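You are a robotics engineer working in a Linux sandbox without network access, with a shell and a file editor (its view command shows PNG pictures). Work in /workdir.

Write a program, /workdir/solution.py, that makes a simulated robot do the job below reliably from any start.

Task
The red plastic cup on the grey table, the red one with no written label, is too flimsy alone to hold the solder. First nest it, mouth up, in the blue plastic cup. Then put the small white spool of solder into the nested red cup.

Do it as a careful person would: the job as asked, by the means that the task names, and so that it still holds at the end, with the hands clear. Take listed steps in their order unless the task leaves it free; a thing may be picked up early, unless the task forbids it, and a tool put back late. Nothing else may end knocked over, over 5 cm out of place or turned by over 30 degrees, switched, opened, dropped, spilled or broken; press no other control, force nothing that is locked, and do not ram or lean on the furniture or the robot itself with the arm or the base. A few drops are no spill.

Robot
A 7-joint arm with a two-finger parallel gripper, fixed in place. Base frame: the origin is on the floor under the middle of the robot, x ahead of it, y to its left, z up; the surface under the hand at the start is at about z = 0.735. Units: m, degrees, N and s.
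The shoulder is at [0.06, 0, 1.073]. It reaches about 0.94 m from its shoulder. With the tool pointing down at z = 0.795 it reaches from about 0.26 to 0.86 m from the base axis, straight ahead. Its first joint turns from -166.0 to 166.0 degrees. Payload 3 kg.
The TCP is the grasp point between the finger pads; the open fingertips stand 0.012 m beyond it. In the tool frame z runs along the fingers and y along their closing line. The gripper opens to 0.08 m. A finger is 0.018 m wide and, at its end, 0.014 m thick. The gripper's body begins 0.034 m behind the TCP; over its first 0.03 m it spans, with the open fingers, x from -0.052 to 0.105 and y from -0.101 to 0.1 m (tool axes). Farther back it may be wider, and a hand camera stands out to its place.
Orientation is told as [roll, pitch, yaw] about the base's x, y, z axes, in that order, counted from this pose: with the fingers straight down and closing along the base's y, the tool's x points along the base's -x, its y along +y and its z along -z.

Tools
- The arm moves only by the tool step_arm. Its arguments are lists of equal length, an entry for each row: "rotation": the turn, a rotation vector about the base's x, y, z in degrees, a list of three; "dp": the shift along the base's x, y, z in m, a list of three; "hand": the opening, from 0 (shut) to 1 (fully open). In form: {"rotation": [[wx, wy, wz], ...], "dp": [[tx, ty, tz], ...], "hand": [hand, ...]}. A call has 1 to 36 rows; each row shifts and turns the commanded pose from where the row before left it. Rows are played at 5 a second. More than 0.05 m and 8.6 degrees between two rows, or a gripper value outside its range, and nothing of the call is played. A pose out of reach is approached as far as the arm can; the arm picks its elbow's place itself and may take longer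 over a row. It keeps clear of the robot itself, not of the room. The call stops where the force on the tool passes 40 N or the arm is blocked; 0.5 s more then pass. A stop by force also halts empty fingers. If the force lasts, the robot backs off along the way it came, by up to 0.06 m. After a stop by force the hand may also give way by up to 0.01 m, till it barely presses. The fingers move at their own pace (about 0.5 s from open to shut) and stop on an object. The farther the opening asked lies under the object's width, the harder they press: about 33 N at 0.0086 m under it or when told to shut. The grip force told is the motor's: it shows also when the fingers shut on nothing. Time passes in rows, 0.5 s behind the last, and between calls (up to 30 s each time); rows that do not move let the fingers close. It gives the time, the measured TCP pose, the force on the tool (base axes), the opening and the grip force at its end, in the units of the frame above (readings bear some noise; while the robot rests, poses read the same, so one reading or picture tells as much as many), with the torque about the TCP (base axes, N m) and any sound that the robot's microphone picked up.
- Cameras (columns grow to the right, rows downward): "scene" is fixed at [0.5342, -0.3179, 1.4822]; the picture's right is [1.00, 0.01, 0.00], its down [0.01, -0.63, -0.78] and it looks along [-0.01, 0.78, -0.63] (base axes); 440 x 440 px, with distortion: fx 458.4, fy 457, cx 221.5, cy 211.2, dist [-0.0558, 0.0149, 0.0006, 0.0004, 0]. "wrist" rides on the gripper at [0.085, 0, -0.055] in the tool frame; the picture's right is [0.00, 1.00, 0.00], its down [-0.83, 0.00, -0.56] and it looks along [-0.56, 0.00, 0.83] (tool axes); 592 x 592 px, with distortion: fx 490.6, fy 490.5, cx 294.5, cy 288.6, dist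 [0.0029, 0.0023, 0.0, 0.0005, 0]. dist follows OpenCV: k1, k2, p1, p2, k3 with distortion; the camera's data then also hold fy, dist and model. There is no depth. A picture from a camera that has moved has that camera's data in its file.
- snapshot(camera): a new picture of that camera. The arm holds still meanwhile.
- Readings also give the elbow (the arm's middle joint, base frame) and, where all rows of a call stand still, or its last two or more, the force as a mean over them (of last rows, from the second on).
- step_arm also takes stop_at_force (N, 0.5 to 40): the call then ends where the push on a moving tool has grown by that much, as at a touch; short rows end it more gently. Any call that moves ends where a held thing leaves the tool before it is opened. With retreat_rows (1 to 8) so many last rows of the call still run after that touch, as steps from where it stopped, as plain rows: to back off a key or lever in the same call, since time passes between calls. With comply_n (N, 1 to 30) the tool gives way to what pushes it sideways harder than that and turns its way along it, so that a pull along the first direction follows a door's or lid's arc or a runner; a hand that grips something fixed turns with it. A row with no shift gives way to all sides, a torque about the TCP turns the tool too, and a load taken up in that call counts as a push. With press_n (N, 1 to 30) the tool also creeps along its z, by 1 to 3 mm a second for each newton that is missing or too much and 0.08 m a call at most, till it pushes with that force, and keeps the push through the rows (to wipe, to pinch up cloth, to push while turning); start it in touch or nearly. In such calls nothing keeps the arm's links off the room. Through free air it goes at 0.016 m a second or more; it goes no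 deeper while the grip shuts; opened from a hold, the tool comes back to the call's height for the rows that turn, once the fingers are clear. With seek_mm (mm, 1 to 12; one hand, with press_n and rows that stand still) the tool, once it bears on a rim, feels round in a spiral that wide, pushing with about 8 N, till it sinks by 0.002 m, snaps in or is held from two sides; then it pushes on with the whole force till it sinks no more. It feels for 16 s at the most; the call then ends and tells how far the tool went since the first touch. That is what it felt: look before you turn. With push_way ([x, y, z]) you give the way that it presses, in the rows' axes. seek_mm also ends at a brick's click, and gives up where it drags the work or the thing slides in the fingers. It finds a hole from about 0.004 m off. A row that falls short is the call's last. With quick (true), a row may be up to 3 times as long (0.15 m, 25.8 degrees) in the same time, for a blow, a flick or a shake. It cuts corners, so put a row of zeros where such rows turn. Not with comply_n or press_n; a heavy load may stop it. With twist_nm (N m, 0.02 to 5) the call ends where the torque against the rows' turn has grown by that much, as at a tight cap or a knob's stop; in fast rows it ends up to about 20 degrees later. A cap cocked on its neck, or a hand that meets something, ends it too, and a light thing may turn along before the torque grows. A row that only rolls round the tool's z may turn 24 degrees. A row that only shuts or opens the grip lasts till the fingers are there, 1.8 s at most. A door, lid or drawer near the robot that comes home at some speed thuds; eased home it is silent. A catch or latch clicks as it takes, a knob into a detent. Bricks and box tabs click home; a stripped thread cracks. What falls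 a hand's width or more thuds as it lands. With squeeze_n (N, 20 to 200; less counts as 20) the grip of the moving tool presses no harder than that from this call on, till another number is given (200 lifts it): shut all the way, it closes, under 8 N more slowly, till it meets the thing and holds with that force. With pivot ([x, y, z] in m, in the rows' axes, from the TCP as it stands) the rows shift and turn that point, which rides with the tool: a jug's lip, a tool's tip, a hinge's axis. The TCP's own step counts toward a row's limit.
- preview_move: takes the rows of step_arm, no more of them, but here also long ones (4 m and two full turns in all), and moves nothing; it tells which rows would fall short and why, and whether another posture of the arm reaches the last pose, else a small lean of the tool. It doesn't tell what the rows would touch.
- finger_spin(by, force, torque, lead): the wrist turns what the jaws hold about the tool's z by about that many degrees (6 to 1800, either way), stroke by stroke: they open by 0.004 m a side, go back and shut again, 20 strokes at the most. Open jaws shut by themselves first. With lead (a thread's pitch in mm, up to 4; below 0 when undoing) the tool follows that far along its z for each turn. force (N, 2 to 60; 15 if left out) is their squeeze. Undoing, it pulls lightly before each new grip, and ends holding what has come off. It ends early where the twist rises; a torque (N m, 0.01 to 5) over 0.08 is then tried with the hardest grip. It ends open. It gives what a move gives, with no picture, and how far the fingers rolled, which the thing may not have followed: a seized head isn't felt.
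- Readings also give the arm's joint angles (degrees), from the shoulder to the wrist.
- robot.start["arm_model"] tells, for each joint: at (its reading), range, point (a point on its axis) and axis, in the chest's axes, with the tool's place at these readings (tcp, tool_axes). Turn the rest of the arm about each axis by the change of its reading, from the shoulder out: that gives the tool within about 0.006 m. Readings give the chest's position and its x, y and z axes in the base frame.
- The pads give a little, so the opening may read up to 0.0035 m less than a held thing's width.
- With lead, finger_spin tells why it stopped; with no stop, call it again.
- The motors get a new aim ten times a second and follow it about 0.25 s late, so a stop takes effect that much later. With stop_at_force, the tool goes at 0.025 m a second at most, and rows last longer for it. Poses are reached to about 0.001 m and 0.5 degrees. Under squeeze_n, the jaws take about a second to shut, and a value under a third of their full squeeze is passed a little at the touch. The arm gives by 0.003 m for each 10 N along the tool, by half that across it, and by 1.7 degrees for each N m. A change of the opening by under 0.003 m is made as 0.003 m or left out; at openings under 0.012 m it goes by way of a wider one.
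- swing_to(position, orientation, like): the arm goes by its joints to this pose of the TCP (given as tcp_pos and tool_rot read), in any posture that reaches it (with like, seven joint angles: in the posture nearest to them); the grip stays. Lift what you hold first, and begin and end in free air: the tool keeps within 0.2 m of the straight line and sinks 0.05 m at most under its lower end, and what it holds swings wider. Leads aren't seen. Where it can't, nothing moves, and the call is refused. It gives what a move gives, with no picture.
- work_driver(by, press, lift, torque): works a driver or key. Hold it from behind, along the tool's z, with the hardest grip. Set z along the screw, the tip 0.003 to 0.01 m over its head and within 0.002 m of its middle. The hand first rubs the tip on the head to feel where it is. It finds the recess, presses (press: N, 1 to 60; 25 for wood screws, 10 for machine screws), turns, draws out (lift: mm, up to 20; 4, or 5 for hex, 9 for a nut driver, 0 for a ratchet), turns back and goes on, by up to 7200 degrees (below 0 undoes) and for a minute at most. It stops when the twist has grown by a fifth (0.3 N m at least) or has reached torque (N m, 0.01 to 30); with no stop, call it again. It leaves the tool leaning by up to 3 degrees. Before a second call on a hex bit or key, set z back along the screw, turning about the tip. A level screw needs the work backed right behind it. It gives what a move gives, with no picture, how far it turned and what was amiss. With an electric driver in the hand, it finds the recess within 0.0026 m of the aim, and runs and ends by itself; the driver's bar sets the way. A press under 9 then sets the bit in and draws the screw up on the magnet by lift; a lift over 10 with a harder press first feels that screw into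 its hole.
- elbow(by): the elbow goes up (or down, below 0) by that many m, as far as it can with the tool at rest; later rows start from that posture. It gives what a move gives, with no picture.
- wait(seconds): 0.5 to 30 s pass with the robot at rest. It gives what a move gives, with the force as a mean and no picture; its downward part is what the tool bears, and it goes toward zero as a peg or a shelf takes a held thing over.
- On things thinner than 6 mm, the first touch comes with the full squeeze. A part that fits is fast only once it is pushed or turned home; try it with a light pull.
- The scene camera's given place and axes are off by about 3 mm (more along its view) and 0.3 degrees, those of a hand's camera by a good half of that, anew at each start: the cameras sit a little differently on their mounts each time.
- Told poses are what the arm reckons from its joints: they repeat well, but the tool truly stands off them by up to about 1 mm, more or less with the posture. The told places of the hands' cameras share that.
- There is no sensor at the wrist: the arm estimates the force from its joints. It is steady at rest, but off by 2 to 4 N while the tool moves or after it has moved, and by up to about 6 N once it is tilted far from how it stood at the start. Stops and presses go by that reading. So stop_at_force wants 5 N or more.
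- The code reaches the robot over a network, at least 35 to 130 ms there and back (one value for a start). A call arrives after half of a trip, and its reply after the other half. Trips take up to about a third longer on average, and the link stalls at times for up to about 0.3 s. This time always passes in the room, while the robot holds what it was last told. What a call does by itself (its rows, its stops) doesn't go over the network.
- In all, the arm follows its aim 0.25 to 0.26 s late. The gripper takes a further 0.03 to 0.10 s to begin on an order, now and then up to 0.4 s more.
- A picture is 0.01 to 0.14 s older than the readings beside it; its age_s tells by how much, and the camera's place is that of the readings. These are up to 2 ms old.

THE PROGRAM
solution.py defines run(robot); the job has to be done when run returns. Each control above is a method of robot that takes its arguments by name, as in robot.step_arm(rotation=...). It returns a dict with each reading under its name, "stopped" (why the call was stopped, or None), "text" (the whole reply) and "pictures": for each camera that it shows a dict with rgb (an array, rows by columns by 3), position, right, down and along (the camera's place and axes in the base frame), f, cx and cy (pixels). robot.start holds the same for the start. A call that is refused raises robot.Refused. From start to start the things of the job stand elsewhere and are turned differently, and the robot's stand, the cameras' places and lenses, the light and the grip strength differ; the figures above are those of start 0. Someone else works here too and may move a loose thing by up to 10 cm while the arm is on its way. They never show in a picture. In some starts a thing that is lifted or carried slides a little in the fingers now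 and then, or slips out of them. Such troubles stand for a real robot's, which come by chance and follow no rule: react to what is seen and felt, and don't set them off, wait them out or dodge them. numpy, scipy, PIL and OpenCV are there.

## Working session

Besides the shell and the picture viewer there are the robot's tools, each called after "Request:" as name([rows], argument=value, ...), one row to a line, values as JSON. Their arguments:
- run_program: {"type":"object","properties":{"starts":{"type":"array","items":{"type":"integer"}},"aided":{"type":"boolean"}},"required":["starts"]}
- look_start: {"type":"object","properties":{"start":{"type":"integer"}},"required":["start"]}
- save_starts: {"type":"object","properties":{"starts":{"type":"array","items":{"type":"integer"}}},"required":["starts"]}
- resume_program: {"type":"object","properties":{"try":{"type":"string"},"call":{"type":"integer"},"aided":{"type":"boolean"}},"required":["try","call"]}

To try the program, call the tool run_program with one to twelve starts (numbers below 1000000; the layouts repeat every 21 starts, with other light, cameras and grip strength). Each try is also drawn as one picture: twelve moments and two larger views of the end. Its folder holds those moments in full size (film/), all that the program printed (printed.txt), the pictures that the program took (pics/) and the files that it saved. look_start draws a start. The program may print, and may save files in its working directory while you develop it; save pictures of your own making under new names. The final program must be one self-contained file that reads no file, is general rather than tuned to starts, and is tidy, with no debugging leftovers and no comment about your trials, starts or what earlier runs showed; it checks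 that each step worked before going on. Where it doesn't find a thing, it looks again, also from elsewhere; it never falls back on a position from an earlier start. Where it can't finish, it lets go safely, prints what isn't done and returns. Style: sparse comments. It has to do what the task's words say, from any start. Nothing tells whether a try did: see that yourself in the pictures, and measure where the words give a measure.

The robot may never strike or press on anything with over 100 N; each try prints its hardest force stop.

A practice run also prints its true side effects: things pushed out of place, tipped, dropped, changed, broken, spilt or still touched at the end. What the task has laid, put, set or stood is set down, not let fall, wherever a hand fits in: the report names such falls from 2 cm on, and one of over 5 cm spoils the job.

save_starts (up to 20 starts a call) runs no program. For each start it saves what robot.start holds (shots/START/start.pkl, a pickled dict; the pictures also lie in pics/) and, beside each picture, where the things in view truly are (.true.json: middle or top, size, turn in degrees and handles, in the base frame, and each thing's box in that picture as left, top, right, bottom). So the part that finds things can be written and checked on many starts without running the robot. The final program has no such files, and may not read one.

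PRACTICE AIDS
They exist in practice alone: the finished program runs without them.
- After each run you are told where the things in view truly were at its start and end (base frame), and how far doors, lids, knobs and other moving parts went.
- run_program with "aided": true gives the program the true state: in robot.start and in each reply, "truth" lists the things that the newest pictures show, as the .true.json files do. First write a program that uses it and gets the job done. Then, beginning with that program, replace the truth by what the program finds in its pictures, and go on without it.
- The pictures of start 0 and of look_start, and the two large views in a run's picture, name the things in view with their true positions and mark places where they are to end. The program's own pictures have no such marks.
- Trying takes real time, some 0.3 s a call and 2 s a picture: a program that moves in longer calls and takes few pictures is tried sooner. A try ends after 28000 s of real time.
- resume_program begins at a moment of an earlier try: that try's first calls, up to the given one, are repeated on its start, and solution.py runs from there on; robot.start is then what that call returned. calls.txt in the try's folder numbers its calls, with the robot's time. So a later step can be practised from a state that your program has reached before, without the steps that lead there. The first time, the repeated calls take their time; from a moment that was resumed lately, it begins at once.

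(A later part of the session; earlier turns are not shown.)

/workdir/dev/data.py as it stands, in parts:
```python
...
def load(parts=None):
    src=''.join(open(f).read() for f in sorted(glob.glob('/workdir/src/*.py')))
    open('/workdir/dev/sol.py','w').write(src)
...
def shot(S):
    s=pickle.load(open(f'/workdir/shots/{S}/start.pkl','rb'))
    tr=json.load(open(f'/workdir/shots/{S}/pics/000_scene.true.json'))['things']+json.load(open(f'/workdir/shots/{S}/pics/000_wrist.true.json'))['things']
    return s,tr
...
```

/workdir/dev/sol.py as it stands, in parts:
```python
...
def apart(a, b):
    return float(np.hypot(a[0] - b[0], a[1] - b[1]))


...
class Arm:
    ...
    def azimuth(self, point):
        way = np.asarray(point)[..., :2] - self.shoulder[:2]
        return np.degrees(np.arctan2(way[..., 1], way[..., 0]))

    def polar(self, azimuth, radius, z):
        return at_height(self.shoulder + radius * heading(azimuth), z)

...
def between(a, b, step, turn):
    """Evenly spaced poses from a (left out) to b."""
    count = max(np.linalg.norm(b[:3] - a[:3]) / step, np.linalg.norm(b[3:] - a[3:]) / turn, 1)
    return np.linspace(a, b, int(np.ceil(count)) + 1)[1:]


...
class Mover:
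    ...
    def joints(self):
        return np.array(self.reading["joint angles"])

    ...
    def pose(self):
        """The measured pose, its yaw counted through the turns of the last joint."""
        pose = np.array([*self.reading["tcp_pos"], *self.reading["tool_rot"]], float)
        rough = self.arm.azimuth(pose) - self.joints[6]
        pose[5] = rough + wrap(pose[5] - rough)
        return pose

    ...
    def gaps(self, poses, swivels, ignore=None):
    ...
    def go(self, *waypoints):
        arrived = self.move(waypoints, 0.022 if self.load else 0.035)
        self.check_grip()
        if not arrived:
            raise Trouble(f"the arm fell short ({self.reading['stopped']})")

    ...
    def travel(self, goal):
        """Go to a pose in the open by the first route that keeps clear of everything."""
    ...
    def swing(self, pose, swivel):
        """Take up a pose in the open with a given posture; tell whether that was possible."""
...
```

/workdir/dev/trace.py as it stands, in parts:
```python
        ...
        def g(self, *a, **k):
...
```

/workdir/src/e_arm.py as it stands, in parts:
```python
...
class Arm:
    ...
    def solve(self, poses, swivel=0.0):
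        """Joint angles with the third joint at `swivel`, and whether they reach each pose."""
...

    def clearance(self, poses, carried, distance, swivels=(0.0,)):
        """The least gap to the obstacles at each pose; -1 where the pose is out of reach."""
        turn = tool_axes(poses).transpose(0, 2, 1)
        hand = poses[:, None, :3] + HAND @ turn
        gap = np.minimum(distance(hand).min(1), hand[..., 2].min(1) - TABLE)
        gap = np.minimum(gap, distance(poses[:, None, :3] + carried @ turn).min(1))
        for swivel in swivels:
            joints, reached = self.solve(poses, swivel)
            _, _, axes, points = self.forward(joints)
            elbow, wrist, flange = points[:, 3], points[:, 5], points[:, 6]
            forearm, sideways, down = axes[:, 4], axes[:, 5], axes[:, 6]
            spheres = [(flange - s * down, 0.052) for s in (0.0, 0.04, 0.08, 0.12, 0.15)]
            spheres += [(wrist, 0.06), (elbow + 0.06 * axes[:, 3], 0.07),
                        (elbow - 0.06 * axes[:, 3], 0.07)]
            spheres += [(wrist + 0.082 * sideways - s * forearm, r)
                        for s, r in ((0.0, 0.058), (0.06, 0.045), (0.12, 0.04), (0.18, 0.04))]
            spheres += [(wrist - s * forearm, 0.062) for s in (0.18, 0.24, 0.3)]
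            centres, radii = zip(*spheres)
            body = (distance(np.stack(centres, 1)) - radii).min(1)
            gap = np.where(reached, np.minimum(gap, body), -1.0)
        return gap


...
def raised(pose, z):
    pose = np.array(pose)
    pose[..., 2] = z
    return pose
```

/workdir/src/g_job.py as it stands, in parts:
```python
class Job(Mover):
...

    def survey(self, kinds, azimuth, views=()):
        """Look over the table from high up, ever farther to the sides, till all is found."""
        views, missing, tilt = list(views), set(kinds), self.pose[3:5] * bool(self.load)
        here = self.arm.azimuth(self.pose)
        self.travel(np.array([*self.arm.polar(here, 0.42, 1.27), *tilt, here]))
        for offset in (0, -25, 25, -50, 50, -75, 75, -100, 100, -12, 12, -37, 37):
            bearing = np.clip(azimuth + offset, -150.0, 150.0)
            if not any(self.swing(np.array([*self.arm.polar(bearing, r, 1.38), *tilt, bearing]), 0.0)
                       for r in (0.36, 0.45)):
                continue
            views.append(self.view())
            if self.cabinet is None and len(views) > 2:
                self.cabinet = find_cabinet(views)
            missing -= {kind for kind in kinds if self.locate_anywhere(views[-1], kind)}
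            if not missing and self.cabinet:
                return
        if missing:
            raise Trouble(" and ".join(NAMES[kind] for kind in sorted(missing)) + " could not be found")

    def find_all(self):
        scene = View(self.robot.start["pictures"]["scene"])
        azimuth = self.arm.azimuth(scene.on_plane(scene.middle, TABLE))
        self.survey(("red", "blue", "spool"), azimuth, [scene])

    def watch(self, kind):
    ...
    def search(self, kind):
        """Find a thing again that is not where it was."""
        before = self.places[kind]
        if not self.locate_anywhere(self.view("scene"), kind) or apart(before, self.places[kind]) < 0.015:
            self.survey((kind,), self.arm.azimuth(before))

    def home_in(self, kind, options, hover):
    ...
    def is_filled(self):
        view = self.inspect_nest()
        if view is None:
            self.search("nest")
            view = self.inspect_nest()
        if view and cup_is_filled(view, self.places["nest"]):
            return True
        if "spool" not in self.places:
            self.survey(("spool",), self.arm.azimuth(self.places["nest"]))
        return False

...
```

View /workdir/runs/013_start225/film.png

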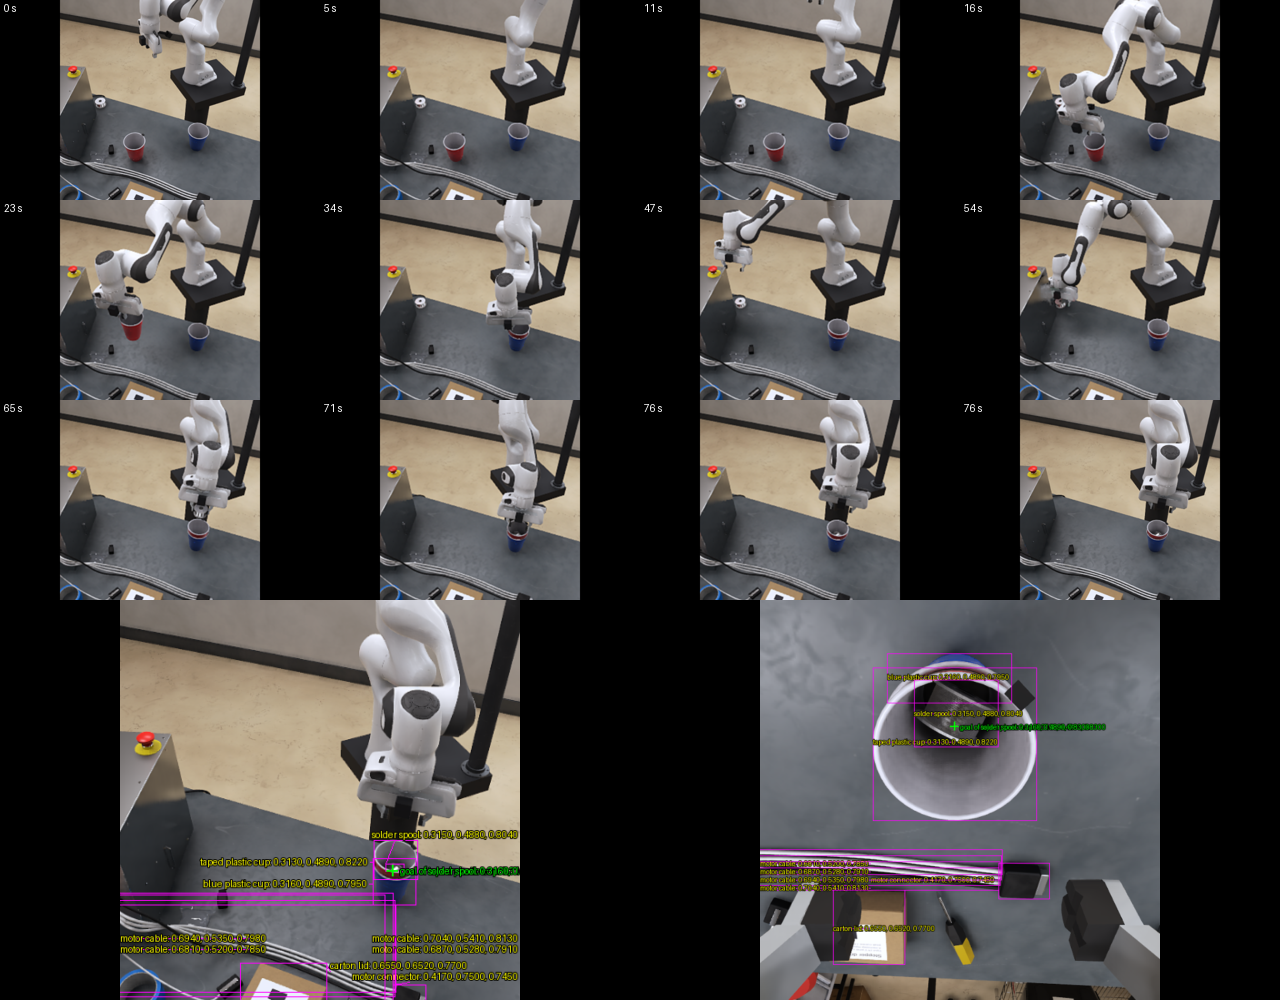

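```bash
cd /workdir && ls runs | tr '\n' ' '; echo; ls runs/013_start222 runs/013_start222/pics; for d in runs/00[4-8]_start{16,37,100,121}; do [ -d $d ] && echo == $d && head -c 1500 $d/printed.txt; done
```

```text
003_start16 004_start16 005_start16 006_start16 007_start9 008_start100 008_start114 008_start121 008_start135 008_start16 008_start30 008_start37 008_start51 008_start58 008_start72 008_start79 008_start93 009_start42 009_start43 009_start44 009_start46 009_start48 009_start49 009_start53 009_start57 010_start7 011_start16 011_start7 012_start210 012_start211 012_start212 012_start213 012_start214 012_start215 012_start216 012_start218 012_start219 012_start220 013_start100 013_start121 013_start219 013_start221 013_start222 013_start223 013_start224 013_start225 013_start227 013_start30 013_start37 013_start79 
runs/013_start222:
calls.txt
film
film.png
log.txt
pics
printed.txt
solution.py

runs/013_start222/pics:
000_scene.json
000_scene.png
000_wrist.json
000_wrist.png
== runs/004_start16
move 2.6 [0.6136, 0.4226, 0.9996] [0.0, 0.2, 0.1] F [0.0, 0.7, -0.3] T [-0.04, -0.09, 0.01] w 0.0799 0.0 [46.3, 30.3, -11.2, 86.8, 6.4, 63.7, 33.6] None [] None
move 3.9 [0.6127, 0.469, 0.9013] [0.0, 0.0, 0.0] F [-0.4, 1.5, -0.6] T [-0.06, -0.15, 0.0] w 0.0316 0.1 [47.3, 42.2, -9.0, 82.0, 7.3, 56.3, 36.5] None [] None
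move 5.1 [0.6135, 0.4688, 0.8499] [0.1, 0.0, 0.0] F [0.0, 0.8, 0.2] T [0.03, -0.15, -0.01] w 0.0316 0.0 [46.7, 46.7, -8.3, 82.2, 7.8, 51.6, 36.2] None [] None
snap 0 wrist [('taped', [0.613, 0.423, 0.795], 0), ('blue ', [0.375, 0.499, 0.795], 0), ('solde', [0.559, 0.123, 0.75], 0)]
grip 8.1 [0.6132, 0.4692, 0.8515] [-0.4, -0.1, 0.0] F [0.5, 0.1, 3.2] T [-0.25, -0.07, -0.04] w 0.0071 19.8 [47.0, 46.7, -8.5, 81.9, 7.3, 52.2, 36.5] None [] None
snap 1 wrist [('taped', [0.612, 0.424, 0.796], 2), ('blue ', [0.375, 0.499, 0.795], 0), ('solde', [0.559, 0.123, 0.75], 0)]
move 9.8 [0.6128, 0.4687, 0.8675] [0.0, -0.1, 0.0] F [-0.3, 0.5, -1.1] T [0.09, -0.09, -0.1] w 0.0058 19.3 [46.9, 44.9, -8.5, 82.5, 7.3, 53.1, 36.4] None [] None
snap 2 wrist [('taped', [0.611, 0.432, 0.806], 11), ('blue ', [0.375, 0.499, 0.795], 0), ('solde', [0.559, 0.123, 0.75], 0)]
move 12.0 [0.6122, 0.4687, 1.0002] [-0.1, -0.1, 0.0] F [-0.9, 3.0, -1.2] T [-0.31, -0.15, -0.17] w 0.0058 18.6 [46.9, 35.8, -8.8, 77.6, 5.5, 67.0, 37.5] None [] None
snap 3 wrist [('taped', [0.611, 0.433, 0.938], 11), ('blue ', [0.375, 0.499, 0.795], 0), ('solde', [0.559, 0.123, 0.75], 0)]
snap 4 scene [('taped', [0.611, == runs/005_start16
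snap 0 wrist [('taped', [0.375, 0.516, 0.822], 0), ('blue ', [0.377, 0.518, 0.795], 0), ('solde', [0.559, 0.123, 0.75], 0)]
move 30.0 [0.3743, 0.5173, 0.9507] [-0.4, 0.0, 60.0] F [0.0, 0.7, -1.7] T [-0.07, -0.16, -0.04] w 0.0758 0.1 [59.7, 17.6, -0.9, 113.8, -0.1, 48.6, -1.1] None [] None
move 31.0 [0.3746, 0.5155, 0.9038] [-0.2, -0.1, 59.8] F [-1.2, -0.9, 0.5] T [0.12, -0.2, 0.08] w 0.0758 0.1 [59.2, 21.7, -0.5, 115.4, 0.0, 42.8, -1.1] None [] None
snap 1 wrist [('taped', [0.375, 0.516, 0.822], 0), ('blue ', [0.377, 0.518, 0.795], 0), ('solde', [0.559, 0.123, 0.75], 0)]
move 33.2 [0.3753, 0.5163, 0.8937] [-0.2, -0.2, 59.8] F [0.6, -1.6, 0.9] T [0.2, 0.05, 0.09] w 0.0758 0.1 [59.0, 22.9, -0.4, 115.3, 0.0, 41.6, -1.2] stopped in row 7: the force on the tool changed by as much as was asked; the commanded pose now lies on the row's line, as far along as the tool got [] None
snap 2 wrist [('taped', [0.375, 0.517, 0.822], 0), ('blue ', [0.377, 0.519, 0.795], 0), ('solde', [0.559, 0.123, 0.75], 0)]
move 34.1 [0.3748, 0.515, 0.9044] [-0.2, -0.2, 59.8] F [-1.0, 0.1, -0.3] T [0.02, -0.22, -0.16] w 0.0758 0.2 [58.9, 21.6, -0.3, 115.5, -0.2, 42.7, -1.1] None [] None
snap 3 wrist [('taped', [0.375, 0.516, 0.822], 0), ('blue ', [0.377, 0.519, 0.795], 0), ('solde', [0.559, 0.123, 0.75], 0)]
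move 36.5 [0.3749, 0.5162, 0.893] [-0.2, -0.2, 59.8] F [1.4, 2.4, 2.8] T [-0.08, 0.11, 0.04] w 0.0758 0.0 [58.7, 23.0, -0.1, 115.4, -0.2, 41.5, -1.0] stopped in row 8: the force on the tool changed by a== runs/006_start16
snap 0 wrist [('taped', [0.375, 0.517, 0.819], 0), ('blue ', [0.377, 0.519, 0.795], 0), ('solde', [0.489, 0.16, 0.75], 180)]
move 56.7 [0.489, 0.1603, 0.9396] [0.1, 0.2, 0.0] F [0.1, 1.2, -0.3] T [-0.18, 0.03, -0.06] w 0.0799 0.1 [36.3, -3.4, -15.9, 144.2, -1.3, 39.1, 21.3] None [] None
move 58.6 [0.4893, 0.1598, 0.7663] [-0.1, 0.2, 0.0] F [-1.8, 0.6, -1.1] T [-0.01, -0.31, -0.04] w 0.0799 0.1 [30.8, 24.1, -7.8, 142.7, 13.5, 13.8, 10.5] None [] None
grip 60.6 [0.4895, 0.1602, 0.766] [0.1, 0.1, 0.0] F [-2.1, 0.3, -0.7] T [-0.04, -0.3, -0.08] w 0.0564 30.7 [30.6, 24.2, -7.6, 142.7, 13.7, 13.8, 10.3] None [] None
move 63.1 [0.4878, 0.1598, 0.9393] [0.0, 0.2, 0.0] F [0.0, -1.5, -3.7] T [0.21, -0.04, -0.03] w 0.0564 31.1 [34.9, -3.5, -14.5, 144.4, -1.3, 39.1, 21.4] None [] None
snap 1 wrist [('taped', [0.375, 0.517, 0.819], 0), ('blue ', [0.377, 0.519, 0.795], 0), ('solde', [0.488, 0.16, 0.924], 180)]
move 67.7 [0.3755, 0.5176, 0.9402] [0.0, 0.1, 0.0] F [0.1, -0.2, -0.7] T [0.08, -0.21, -0.08] w 0.0558 28.6 [57.9, 18.7, 0.7, 113.8, -0.2, 47.6, 58.7] None [] None
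snap 2 wrist [('taped', [0.375, 0.517, 0.819], 0), ('blue ', [0.377, 0.519, 0.795], 0), ('solde', [0.375, 0.517, 0.924], 180)]
snap 3 scene [('taped', [0.375, 0.517, 0.819], 0), ('blue ', [0.377, 0.519, 0.795], 0), ('solde', [0.375, 0.517, 0.924], 180)]
move 71.2 [0.3768, 0.517, 0.889] [-0.1, 0.1, 0.0] F [-0.1, 0.5, 1.8] T [-0.09, -0.01, -0.11] w 0.0558 29.4 [57.6, 23.7, 0.9, 114.8, -0.5, 41.7, 58.8] stopped in row 13: the== runs/008_start16
move 0.8 [0.2715, 0.4893, 1.1499] [0.0, 0.0, 0.0] F [0.2, 2.8, -1.0] T [-0.17, -0.11, -0.16] w 0.0799 0.1 [66.1, -5.1, 0.5, 112.8, 0.0, 72.3, 66.6] None [] None
move 3.4 [0.6122, 0.4687, 1.1001] [-8.1, 0.0, -0.2] F [0.1, 1.1, -1.4] T [-0.11, -0.12, 0.08] w 0.0316 0.0 [46.5, 40.2, -7.9, 54.7, -1.1, 90.7, 40.4] None [] None
move 5.2 [0.6132, 0.4734, 0.9005] [-8.1, -0.1, -0.2] F [0.0, 2.6, 0.7] T [-0.14, -0.16, -0.06] w 0.0316 0.0 [48.2, 46.6, -9.0, 73.5, 0.4, 65.7, 41.7] None [] None
snap 0 wrist [('taped', [0.613, 0.423, 0.795], 0), ('blue ', [0.375, 0.499, 0.795], 0), ('solde', [0.559, 0.123, 0.75], 0)]
move 6.2 [0.6129, 0.4737, 0.8997] [-8.1, -0.1, -0.1] F [-0.3, 2.1, 0.5] T [-0.09, -0.13, 0.07] w 0.0316 0.1 [48.2, 46.5, -8.9, 73.6, 0.4, 65.5, 41.7] None [] None
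snap 1 wrist [('taped', [0.613, 0.423, 0.795], 0), ('blue ', [0.375, 0.499, 0.795], 0), ('solde', [0.559, 0.123, 0.75], 0)]
move 7.6 [0.6124, 0.4688, 0.844] [-8.1, -0.1, -0.2] F [-0.8, 2.7, -0.7] T [-0.1, -0.18, -0.08] w 0.0316 0.0 [47.7, 50.4, -8.5, 75.4, 0.5, 59.9, 41.9] None [] None
grip 9.2 [0.6123, 0.4687, 0.844] [-8.1, -0.1, -0.1] F [-0.6, 3.1, -0.4] T [-0.22, -0.22, -0.09] w 0.0027 31.3 [47.7, 50.4, -8.5, 75.4, 0.5, 60.0, 41.9] None [] None
move 11.5 [0.6131, 0.4688, 0.9893] [-8.1, -0.1, -0.1] F [-0.3, 1.8, -0.4] T [-0.09, 0.0, -0.09] w 0.0027 30.8 [47.7, 40.7, -8.7, 70.1, -0.6, 74.8, 41.1] None [] None
snap 2 wrist [('taped', [0.612, 0.424, 0.941], 0), ('blue ', [0.375, 0.499, 0.795], 0), ('solde', [0.559, 0.== runs/008_start37
move 0.8 [0.0808, 0.4107, 1.15] [0.0, -0.1, 0.1] F [-0.9, 0.6, -1.2] T [0.19, -0.15, -0.15] w 0.0799 0.0 [71.0, -27.5, 13.7, 133.9, 6.5, 73.1, 81.2] None [] None
move 4.1 [0.6129, 0.4681, 1.1003] [-7.7, 0.0, 0.2] F [-1.7, 1.1, -0.4] T [-0.02, -0.24, -0.2] w 0.0318 0.0 [46.3, 39.9, -7.8, 55.1, -0.9, 90.2, 40.0] None [] None
move 5.9 [0.6131, 0.4731, 0.8996] [-7.9, 0.0, 0.1] F [0.0, 1.3, -0.4] T [0.0, 0.0, -0.06] w 0.0318 0.1 [46.5, 46.3, -6.5, 73.7, -1.3, 65.5, 42.2] None [] None
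snap 0 wrist [('taped', [0.613, 0.423, 0.795], 0), ('blue ', [0.375, 0.499, 0.795], 0), ('solde', [0.559, 0.123, 0.75], 0)]
move 6.7 [0.613, 0.4739, 0.8987] [-8.0, 0.1, 0.1] F [-0.6, 0.8, 0.5] T [0.05, -0.24, 0.03] w 0.0318 0.1 [46.5, 46.5, -6.5, 73.4, -1.3, 65.6, 42.3] None [] None
snap 1 wrist [('taped', [0.613, 0.423, 0.795], 0), ('blue ', [0.375, 0.499, 0.795], 0), ('solde', [0.559, 0.123, 0.75], 0)]
move 8.0 [0.6125, 0.4692, 0.8455] [-7.9, 0.0, 0.1] F [-0.9, -0.6, 0.1] T [0.07, -0.24, -0.13] w 0.0318 0.1 [46.1, 50.1, -6.2, 75.3, -1.3, 60.1, 42.4] None [] None
grip 9.5 [0.6124, 0.4691, 0.8455] [-8.0, 0.1, 0.1] F [-1.1, -0.4, -0.2] T [0.04, -0.23, -0.15] w 0.0026 28.2 [46.1, 50.1, -6.2, 75.3, -1.3, 60.1, 42.4] None [] None
move 11.7 [0.6136, 0.4678, 0.989] [-8.0, 0.1, 0.1] F [-1.4, 0.3, -1.8] T [0.11, -0.06, -0.12] w 0.0026 28.4 [45.9, 40.6, -6.3, 70.1, -2.0, 74.8, 41.5] None [] None
snap 2 wrist [('taped', [0.613, 0.423, 0.939], 0), ('blue ', [0.375, 0.499, 0.795], 0), ('solde', [0.559, 0.123, 0.7== runs/008_start100
move 0.8 [0.3962, 0.2801, 1.1501] [0.0, 0.0, 0.1] F [0.3, -0.2, -1.7] T [0.11, 0.08, -0.11] w 0.08 0.0 [39.5, -21.9, 0.2, 129.8, 0.1, 72.1, 39.7] None [] None
move 3.1 [0.6125, 0.4685, 1.0993] [-8.1, 0.2, 0.0] F [0.6, 1.3, -1.5] T [0.0, 0.04, 0.01] w 0.0324 0.0 [40.9, 40.2, 1.9, 54.5, -7.0, 91.0, 42.7] None [] None
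move 4.7 [0.6138, 0.473, 0.9004] [-8.0, 0.1, -0.1] F [0.3, -0.2, 0.0] T [0.09, -0.01, -0.07] w 0.0324 0.0 [40.6, 46.3, 1.8, 73.2, -7.9, 66.1, 45.5] None [] None
snap 0 wrist [('taped', [0.613, 0.423, 0.795], 0), ('blue ', [0.375, 0.499, 0.795], 0), ('solde', [0.559, 0.123, 0.75], 0)]
move 5.6 [0.6128, 0.4736, 0.9] [-8.0, 0.1, 0.0] F [1.1, -0.3, 0.1] T [0.06, 0.18, -0.1] w 0.0324 0.0 [40.7, 46.2, 1.8, 73.5, -7.9, 65.9, 45.6] None [] None
snap 1 wrist [('taped', [0.613, 0.423, 0.795], 0), ('blue ', [0.375, 0.499, 0.795], 0), ('solde', [0.559, 0.123, 0.75], 0)]
move 6.9 [0.6132, 0.4683, 0.8435] [-8.0, 0.1, 0.0] F [0.8, 1.2, -0.2] T [-0.14, 0.04, -0.05] w 0.0324 0.1 [40.4, 50.2, 1.6, 75.1, -8.2, 60.4, 45.9] None [] None
grip 8.5 [0.6132, 0.4683, 0.8438] [-8.0, 0.1, 0.0] F [0.6, 1.2, 0.2] T [-0.13, 0.07, -0.04] w 0.0025 26.0 [40.4, 50.1, 1.6, 75.2, -8.2, 60.4, 45.9] None [] None
move 10.7 [0.6133, 0.4685, 0.9892] [-8.0, 0.1, 0.0] F [1.3, 2.2, -0.8] T [-0.17, 0.25, -0.12] w 0.0025 26.1 [40.4, 40.6, 2.0, 69.9, -7.4, 75.2, 44.3] None [] None
snap 2 wrist [('taped', [0.611, 0.423, 0.94], 0), ('blue ', [0.375, 0.499, 0.795], 0), ('solde', [0.559, 0.123, 0.75], 0)]
move 14.0 == runs/008_start121
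move 0.7 [0.2715, 0.4893, 1.1501] [-0.1, 0.1, 0.0] F [0.2, 0.2, 0.5] T [0.01, 0.04, -0.11] w 0.08 0.0 [65.8, -5.0, 0.8, 112.7, 0.1, 72.4, 66.6] None [] None
move 3.2 [0.6123, 0.4684, 1.0993] [-7.8, 0.3, -0.1] F [0.4, 1.5, 1.7] T [-0.12, -0.02, 0.06] w 0.0317 0.1 [46.1, 40.2, -7.5, 54.7, -1.0, 90.6, 40.3] None [] None
move 4.7 [0.6133, 0.4739, 0.9005] [-7.9, 0.2, -0.1] F [0.5, -0.7, 2.7] T [0.05, 0.11, 0.04] w 0.0317 0.0 [48.2, 46.7, -9.0, 73.3, 0.8, 65.8, 41.4] None [] None
snap 0 wrist [('taped', [0.613, 0.423, 0.795], 0), ('blue ', [0.375, 0.499, 0.795], 0), ('solde', [0.559, 0.123, 0.75], 0)]
move 5.5 [0.613, 0.4741, 0.8998] [-7.9, 0.2, -0.1] F [0.7, -0.3, 2.3] T [0.08, 0.15, 0.06] w 0.0317 0.1 [48.2, 46.6, -9.0, 73.4, 0.8, 65.7, 41.4] None [] None
snap 1 wrist [('taped', [0.613, 0.423, 0.795], 0), ('blue ', [0.375, 0.499, 0.795], 0), ('solde', [0.559, 0.123, 0.75], 0)]
move 6.9 [0.6122, 0.4678, 0.8444] [-7.9, 0.2, -0.1] F [-0.4, 1.8, 2.6] T [-0.15, -0.02, -0.01] w 0.0317 0.0 [47.6, 50.2, -8.5, 75.7, 0.9, 59.9, 41.4] None [] None
grip 9.0 [0.6123, 0.4677, 0.8435] [-7.9, 0.2, -0.1] F [-0.2, 2.3, 3.2] T [-0.27, 0.07, 0.02] w 0.0026 39.8 [47.6, 50.3, -8.5, 75.6, 0.9, 59.9, 41.4] None [] None
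move 11.2 [0.6133, 0.4681, 0.9892] [-7.9, 0.3, -0.1] F [0.7, 0.8, 0.7] T [-0.04, 0.22, -0.01] w 0.0026 39.7 [47.5, 40.8, -8.7, 69.9, -0.2, 75.0, 40.8] None [] None
snap 2 wrist [('taped', [0.613, 0.424, 0.941], 0), ('blue ', [0.375, 0.499, 0.795], 0), ('solde', [0.559, 0.123, 0.75], 0)]
m
```

```bash
cd /workdir/dev && python3 - <<'E'
from data import *
class R: pass
for S in range(40):
    r=R(); r.start=shot(S)[0]; m=Job(r)
    here=m.arm.azimuth(m.pose); goal=np.array([*m.arm.polar(here,.42,1.27),0,0,here])
    start=m.pose; legs=between(start,goal,.015,6); g=m.gaps(np.vstack([start,legs]),(-22.,22.))
    print(S,start.round(2),'az %.0f r %.2f'%(here,apart(start,m.arm.shoulder)),m.joints.round(0),'gaps %.2f %.2f'%(g[0],g[1:].min()))
E
```

```text
0 [0.38 0.38 1.16 0.   0.   0.  ] az 50 r 0.50 [ 48. -11.   1. 118.   0.  73.  50.] gaps 0.46 0.47
1 [-0.11  0.36  1.07  0.1   0.   -0.  ] az 116 r 0.40 [ 54. -47.  54. 143.  38.  73.  85.] gaps -1.00 -1.00
2 [ 0.42  0.3   1.11  0.    0.   -0.  ] az 39 r 0.47 [ 38. -15.   2. 130.   0.  65.  39.] gaps 0.41 0.42
3 [-0.12  0.36  1.18  0.    0.    0.  ] az 117 r 0.41 [ 54. -45.  46. 129.  30.  86.  88.] gaps -1.00 -1.00
4 [0.26 0.45 1.16 0.   0.   0.  ] az 66 r 0.49 [ 65. -12.   1. 120.   0.  72.  66.] gaps 0.45 0.46
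5 [ 0.18  0.39  1.13  0.    0.   -0.1 ] az 72 r 0.41 [ 71. -27.   1. 137.   0.  70.  72.] gaps 0.43 0.44
6 [ 0.38  0.3   1.13  0.    0.   -0.1 ] az 43 r 0.44 [ 43. -21.   0. 132.   0.  68.  43.] gaps 0.42 0.44
7 [ 0.38  0.15  1.14  0.    0.   -0.  ] az 25 r 0.36 [ 22. -37.   2. 144.   1.  73.  23.] gaps 0.44 0.45
8 [0.32 0.46 1.08 0.   0.   0.  ] az 60 r 0.53 [ 59.  -4.   2. 122.   0.  62.  60.] gaps 0.38 0.39
9 [ 0.4   0.04  1.12  0.    0.1  -0.  ] az 7 r 0.34 [  6. -40.   0. 148.   0.  72.   7.] gaps 0.42 0.43
10 [ 0.4   0.11  1.07  0.    0.   -0.  ] az 17 r 0.35 [ 18. -35.  -0. 153.  -0.  62.  18.] gaps 0.37 0.38
11 [0.31 0.47 1.11 0.   0.   0.  ] az 62 r 0.53 [ 60.  -5.   2. 118.   0.  67.  62.] gaps 0.41 0.42
12 [ 0.19  0.46  1.08  0.    0.   -0.  ] az 74 r 0.48 [ 74. -12.   0. 131.   0.  61.  74.] gaps 0.38 0.39
13 [0.19 0.4  1.14 0.   0.   0.  ] az 71 r 0.42 [ 70. -25.   2. 135.   1.  70.  71.] gaps 0.44 0.45
14 [ 0.48 -0.15  1.11  0.    0.   -0.  ] az -20 r 0.45 [-10. -19.  -9. 133.  -3.  66. -17.] gaps 0.41 0.42
15 [ 0.41  0.31  1.15  0.    0.1  -0.3 ] az 42 r 0.47 [ 40. -17.   2. 126.   1.  71.  42.] gaps 0.45 0.46
16 [ 0.27  0.49  1.13  0.    0.   -0.  ] az 67 r 0.53 [ 66.  -5.   0. 115.   0.  69.  67.] gaps 0.43 0.44
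17 [ 0.43  0.23  1.08  0.1   0.   -0.  ] az 32 r 0.43 [ 30. -20.   2. 139.   1.  61.  31.] gaps 0.38 0.39
18 [ 0.42  0.21  1.1   0.1   0.   -0.1 ] az 30 r 0.42 [ 30. -24.   0. 139.   0.  64.  30.] gaps 0.39 0.41
19 [-0.02  0.49  1.13  0.    0.    0.  ] az 99 r 0.50 [ 34. -22.  58. 121.  20.  72.  84.] gaps 0.43 0.44
20 [0.21 0.36 1.09 0.   0.   0.1 ] az 68 r 0.39 [ 67. -29.   1. 144.   0.  65.  68.] gaps 0.39 0.41
21 [0.46 0.12 1.16 0.   0.   0.  ] az 17 r 0.42 [ 14. -25.   2. 130.   1.  74.  16.] gaps 0.46 0.48
22 [0.36 0.28 1.17 0.   0.1  0.  ] az 43 r 0.41 [ 40. -28.   3. 133.   1.  75.  42.] gaps 0.46 0.48
23 [0.44 0.21 1.09 0.   0.   0.  ] az 28 r 0.44 [ 28. -20.   0. 137.   0.  63.  28.] gaps 0.39 0.40
24 [0.08 0.53 1.14 0.   0.   0.  ] az 88 r 0.53 [ 72.  -6.  16. 115.   2.  71.  87.] gaps 0.44 0.45
25 [0.25 0.5  1.17 0.   0.   0.  ] az 69 r 0.54 [ 68.  -5.   0. 110.   0.  75.  69.] gaps 0.47 0.48
26 [-0.1   0.47  1.12  0.1   0.    0.  ] az 109 r 0.50 [ 63. -14.  43. 123.  10.  67. 101.] gaps 0.41 0.42
27 [0.37 0.41 1.07 0.   0.   0.  ] az 53 r 0.52 [ 53.  -5.   0. 125.   0.  60.  54.] gaps 0.37 0.38
28 [0.42 0.12 1.08 0.   0.   0.  ] az 19 r 0.38 [ 18. -29.   1. 146.   0.  63.  19.] gaps 0.38 0.40
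29 [ 0.42 -0.17  1.1   0.    0.    0.  ] az -25 r 0.40 [-24. -28.  -1. 143.  -1.  65. -25.] gaps 0.40 0.41
30 [0.14 0.48 1.17 0.   0.   0.  ] az 81 r 0.48 [ 76. -14.   4. 120.   1.  74.  80.] gaps 0.47 0.48
31 [ 0.37  0.31  1.08 -0.2   0.    0.1 ] az 45 r 0.44 [ 43. -19.   2. 138.   1.  61.  44.] gaps 0.38 0.39
32 [0.34 0.39 1.15 0.   0.   0.  ] az 55 r 0.48 [ 54. -15.   1. 123.   0.  72.  54.] gaps 0.45 0.46
33 [ 0.09  0.54  1.12  0.    0.   -0.  ] az 87 r 0.54 [ 80.  -3.   8. 116.   0.  68.  87.] gaps 0.42 0.43
34 [-0.05  0.48  1.14  0.    0.    0.  ] az 102 r 0.49 [ 36. -24.  58. 120.  21.  75.  86.] gaps 0.44 0.45
35 [ 0.51  0.05  1.11 -0.1   0.1   0.1 ] az 7 r 0.46 [  6. -17.   0. 132.   0.  66.   6.] gaps 0.41 0.42
36 [0.35 0.14 1.11 0.   0.1  0.  ] az 25 r 0.32 [ 40. -44. -13. 151. -10.  72.  34.] gaps 0.41 0.42
37 [ 0.08  0.41  1.14  0.   -0.1   0.1 ] az 87 r 0.41 [ 71. -27.  14. 135.   6.  71.  81.] gaps 0.44 0.45
38 [ 0.38 -0.04  1.17  0.    0.    0.1 ] az -8 r 0.33 [ -2. -43.  -4. 142.  -3.  81.  -5.] gaps 0.47 0.48
39 [-0.18  0.45  1.14  0.    0.   -0.1 ] az 118 r 0.51 [124.  -9.  -5. 118.  -1.  71. 119.] gaps -1.00 -1.00
```

```bash
cd /workdir && python3 - <<'E'
p='src/e_arm.py'; s=open(p).read()
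s=s.replace('''        for swivel in swivels:
            joints, reached = self.solve(poses, swivel)
''','''        in_reach = np.zeros(len(poses), bool)
        for swivel in swivels:
            joints, reached = self.solve(poses, swivel)
            in_reach |= reached
''')
s=s.replace('''            gap = np.where(reached, np.minimum(gap, body), -1.0)
        return gap
''','''            gap = np.where(reached, np.minimum(gap, body), gap)
        return np.where(in_reach, gap, -1.0)
''')
s=s.replace("def clearance(self, poses, carried, distance, swivels=(0.0,)):","def clearance(self, poses, carried, distance, swivels):")
open(p,'w').write(s)
p='src/g_job.py'; s=open(p).read()
s=s.replace('''        views, missing, tilt = list(views), set(kinds), self.pose[3:5] * bool(self.load)
        here = self.arm.azimuth(self.pose)
        self.travel(np.array([*self.arm.polar(here, 0.42, 1.27), *tilt, here]))
        for offset in (0, -25, 25, -50, 50, -75, 75, -100, 100, -12, 12, -37, 37):
            bearing = np.clip(azimuth + offset, -150.0, 150.0)
            if not any(self.swing(np.array([*self.arm.polar(bearing, r, 1.38), *tilt, bearing]), 0.0)
                       for r in (0.36, 0.45)):
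                continue
''','''        views, missing = list(views), set(kinds)
        for offset in (0, -25, 25, -50, 50, -75, 75, -100, 100, -12, 12, -37, 37):
            bearing = np.clip(azimuth + offset, -150.0, 150.0)
            if not any(self.swing(self.lookout(bearing, r, 1.38), 0.0) for r in (0.36, 0.45)):
                continue
''')
s=s.replace('''    def survey(self, kinds''','''    def lookout(self, bearing=None, radius=0.42, z=1.27):
        bearing = self.arm.azimuth(self.pose) if bearing is None else bearing
        tilt = self.pose[3:5] * bool(self.load)
        return np.array([*self.arm.polar(bearing, radius, z), *tilt, bearing])

    def survey(self, kinds''')
s=s.replace('''        self.survey(("red", "blue", "spool"), azimuth, [scene])
''','''        self.go(raised(self.pose, self.pose[2] + 0.06), self.lookout())
        self.survey(("red", "blue", "spool"), azimuth, [scene])
''')
s=s.replace('''            self.survey((kind,), self.arm.azimuth(before))
''','''            self.travel(self.lookout())
            self.survey((kind,), self.arm.azimuth(before))
''')
s=s.replace('''            self.survey(("spool",), self.arm''','''            self.travel(self.lookout())
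            self.survey(("spool",), self.arm''')
open(p,'w').write(s)
E
for s in 16 37 100 121; do echo == $s; grep -E "^(snap|grip)" runs/008_start$s/printed.txt | sed 's/\[//g;s/\]//g;s/[(),]//g' | cut -c1-125 | awk 'NR>=3 && NR<=14'; done; python3 -c "
import pickle;print(pickle.load(open('/workdir/shots/0/start.pkl','rb'))['arm_model']['range'])"
```

```text
== 16
grip 9.2 0.6123 0.4687 0.844 -8.1 -0.1 -0.1 F -0.6 3.1 -0.4 T -0.22 -0.22 -0.09 w 0.0027 31.3 47.7 50.4 -8.5 75.4 0.5 60.0 41
snap 2 wrist 'taped' 0.612 0.424 0.941 0 'blue ' 0.375 0.499 0.795 0 'solde' 0.559 0.123 0.75 0
snap 3 wrist 'taped' 0.375 0.499 0.943 1 'blue ' 0.375 0.499 0.795 0 'solde' 0.559 0.123 0.75 0
snap 4 wrist 'taped' 0.375 0.499 0.942 1 'blue ' 0.375 0.499 0.795 0 'solde' 0.559 0.123 0.75 0
snap 5 wrist 'taped' 0.375 0.499 0.823 1 'blue ' 0.376 0.501 0.795 1 'solde' 0.559 0.123 0.75 0
grip 21.7 0.377 0.5439 0.8717 -8.1 -0.1 -0.1 F -1.0 0.7 1.0 T -0.15 -0.35 -0.03 w 0.0177 0.1 64.1 31.7 -3.8 102.9 -2.6 52.5 6
snap 6 wrist 'taped' 0.374 0.499 0.823 0 'blue ' 0.375 0.501 0.795 0 'solde' 0.559 0.123 0.75 0
snap 7 wrist 'taped' 0.374 0.499 0.823 0 'blue ' 0.375 0.501 0.795 0 'solde' 0.559 0.123 0.75 0
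snap 8 wrist 'taped' 0.374 0.499 0.823 0 'blue ' 0.375 0.501 0.795 0 'solde' 0.559 0.123 0.75 0
grip 31.4 0.5593 0.1227 0.7552 0.2 0.0 0.2 F 0.3 2.5 -0.8 T -0.21 -0.06 0.0 w 0.0459 30.9 29.1 31.5 -12.5 131.2 20.8 19.0 -1.
snap 9 wrist 'taped' 0.374 0.499 0.823 0 'blue ' 0.375 0.501 0.795 0 'solde' 0.559 0.123 0.925 0
snap 10 wrist 'taped' 0.374 0.499 0.823 0 'blue ' 0.375 0.501 0.795 0 'solde' 0.374 0.498 0.922 0
== 37
grip 9.5 0.6124 0.4691 0.8455 -8.0 0.1 0.1 F -1.1 -0.4 -0.2 T 0.04 -0.23 -0.15 w 0.0026 28.2 46.1 50.1 -6.2 75.3 -1.3 60.1 42
snap 2 wrist 'taped' 0.613 0.423 0.939 0 'blue ' 0.375 0.499 0.795 0 'solde' 0.559 0.123 0.75 0
snap 3 wrist 'taped' 0.375 0.499 0.941 0 'blue ' 0.375 0.499 0.795 0 'solde' 0.559 0.123 0.75 0
snap 4 wrist 'taped' 0.376 0.499 0.94 0 'blue ' 0.375 0.499 0.795 0 'solde' 0.559 0.123 0.75 0
snap 5 wrist 'taped' 0.376 0.499 0.823 0 'blue ' 0.377 0.501 0.795 0 'solde' 0.559 0.123 0.75 0
grip 21.1 0.3754 0.5432 0.8729 -7.9 0.0 0.1 F -1.6 1.2 0.5 T -0.01 -0.12 0.0 w 0.0174 0.0 62.3 31.3 -1.7 103.3 -3.8 52.3 63.1
snap 6 wrist 'taped' 0.376 0.499 0.823 0 'blue ' 0.377 0.501 0.795 0 'solde' 0.559 0.123 0.75 0
snap 7 wrist 'taped' 0.376 0.499 0.823 0 'blue ' 0.377 0.501 0.795 0 'solde' 0.578 0.167 0.75 0
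snap 8 wrist 'taped' 0.376 0.499 0.823 0 'blue ' 0.377 0.501 0.795 0 'solde' 0.583 0.179 0.75 0
grip 30.3 0.5829 0.1787 0.7554 -0.1 -0.1 -0.2 F -0.7 1.1 0.4 T -0.03 -0.17 0.07 w 0.0459 28.3 32.2 35.0 -11.5 123.7 16.9 22.8
snap 9 wrist 'taped' 0.376 0.499 0.823 0 'blue ' 0.377 0.501 0.795 0 'solde' 0.582 0.178 0.925 0
snap 10 wrist 'taped' 0.376 0.499 0.823 0 'blue ' 0.377 0.501 0.795 0 'solde' 0.377 0.499 0.921 0
== 100
grip 8.5 0.6132 0.4683 0.8438 -8.0 0.1 0.0 F 0.6 1.2 0.2 T -0.13 0.07 -0.04 w 0.0025 26.0 40.4 50.1 1.6 75.2 -8.2 60.4 45.9 N
snap 2 wrist 'taped' 0.611 0.423 0.94 0 'blue ' 0.375 0.499 0.795 0 'solde' 0.559 0.123 0.75 0
snap 3 wrist 'taped' 0.374 0.499 0.941 0 'blue ' 0.375 0.499 0.795 0 'solde' 0.559 0.123 0.75 0
snap 4 wrist 'taped' 0.376 0.499 0.939 0 'blue ' 0.375 0.499 0.795 0 'solde' 0.559 0.123 0.75 0
snap 5 wrist 'taped' 0.376 0.499 0.823 0 'blue ' 0.377 0.501 0.795 0 'solde' 0.559 0.123 0.75 0
grip 19.8 0.3774 0.5439 0.8737 -8.0 0.1 -0.1 F 0.6 0.1 0.4 T 0.12 0.11 0.0 w 0.0175 0.2 55.6 31.7 5.5 102.8 -8.5 53.1 66.1 No
snap 6 wrist 'taped' 0.371 0.528 0.826 7 'blue ' 0.373 0.533 0.798 7 'solde' 0.559 0.123 0.75 0
snap 7 wrist 'taped' 0.373 0.538 0.823 0 'blue ' 0.375 0.54 0.795 0 'solde' 0.559 0.123 0.75 0
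snap 8 wrist 'taped' 0.373 0.538 0.823 0 'blue ' 0.375 0.54 0.795 0 'solde' 0.559 0.123 0.75 0
grip 29.0 0.5584 0.1226 0.7545 -0.1 0.1 0.3 F 0.4 2.1 0.1 T -0.1 0.1 0.12 w 0.0458 26.0 22.5 30.9 -7.0 131.8 11.5 18.0 5.2 No
snap 9 wrist 'taped' 0.373 0.538 0.823 0 'blue ' 0.375 0.54 0.795 0 'solde' 0.559 0.122 0.927 0
snap 10 wrist 'taped' 0.373 0.538 0.823 0 'blue ' 0.375 0.54 0.795 0 'solde' 0.373 0.539 0.922 0
== 121
grip 9.0 0.6123 0.4677 0.8435 -7.9 0.2 -0.1 F -0.2 2.3 3.2 T -0.27 0.07 0.02 w 0.0026 39.8 47.6 50.3 -8.5 75.6 0.9 59.9 41.4 
snap 2 wrist 'taped' 0.613 0.424 0.941 0 'blue ' 0.375 0.499 0.795 0 'solde' 0.559 0.123 0.75 0
snap 3 wrist 'taped' 0.375 0.499 0.943 0 'blue ' 0.375 0.499 0.795 0 'solde' 0.559 0.123 0.75 0
snap 4 wrist 'taped' 0.375 0.499 0.941 0 'blue ' 0.375 0.499 0.795 0 'solde' 0.559 0.123 0.75 0
snap 5 wrist 'taped' 0.374 0.499 0.824 0 'blue ' 0.376 0.501 0.795 0 'solde' 0.559 0.123 0.75 0
grip 20.0 0.3748 0.5432 0.8718 -8.0 0.1 0.0 F 0.0 1.5 2.5 T -0.14 0.03 0.1 w 0.0173 0.1 64.2 31.5 -3.8 103.4 -2.3 52.2 62.4 N
snap 6 wrist 'taped' 0.374 0.499 0.824 0 'blue ' 0.376 0.501 0.795 0 'solde' 0.559 0.123 0.75 0
snap 7 wrist 'taped' 0.374 0.499 0.824 0 'blue ' 0.376 0.501 0.795 0 'solde' 0.559 0.123 0.75 0
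snap 8 wrist 'taped' 0.374 0.499 0.824 0 'blue ' 0.376 0.501 0.795 0 'solde' 0.559 0.123 0.75 0
grip 28.8 0.5586 0.1229 0.7547 -0.1 -0.2 0.0 F -0.7 1.3 2.6 T -0.16 -0.07 0.09 w 0.0458 40.2 29.4 31.6 -12.6 131.4 20.4 18.6 
snap 9 wrist 'taped' 0.374 0.499 0.824 0 'blue ' 0.376 0.501 0.795 0 'solde' 0.558 0.123 0.923 0
snap 10 wrist 'taped' 0.374 0.499 0.824 0 'blue ' 0.376 0.501 0.795 0 'solde' 0.376 0.499 0.924 0
[[-164.0, 164.0], [-99.0, 99.0], [-164.0, 164.0], [6.0, 174.0], [-164.0, 164.0], [-33.0, 179.0], [-209.0, 119.0]]
```

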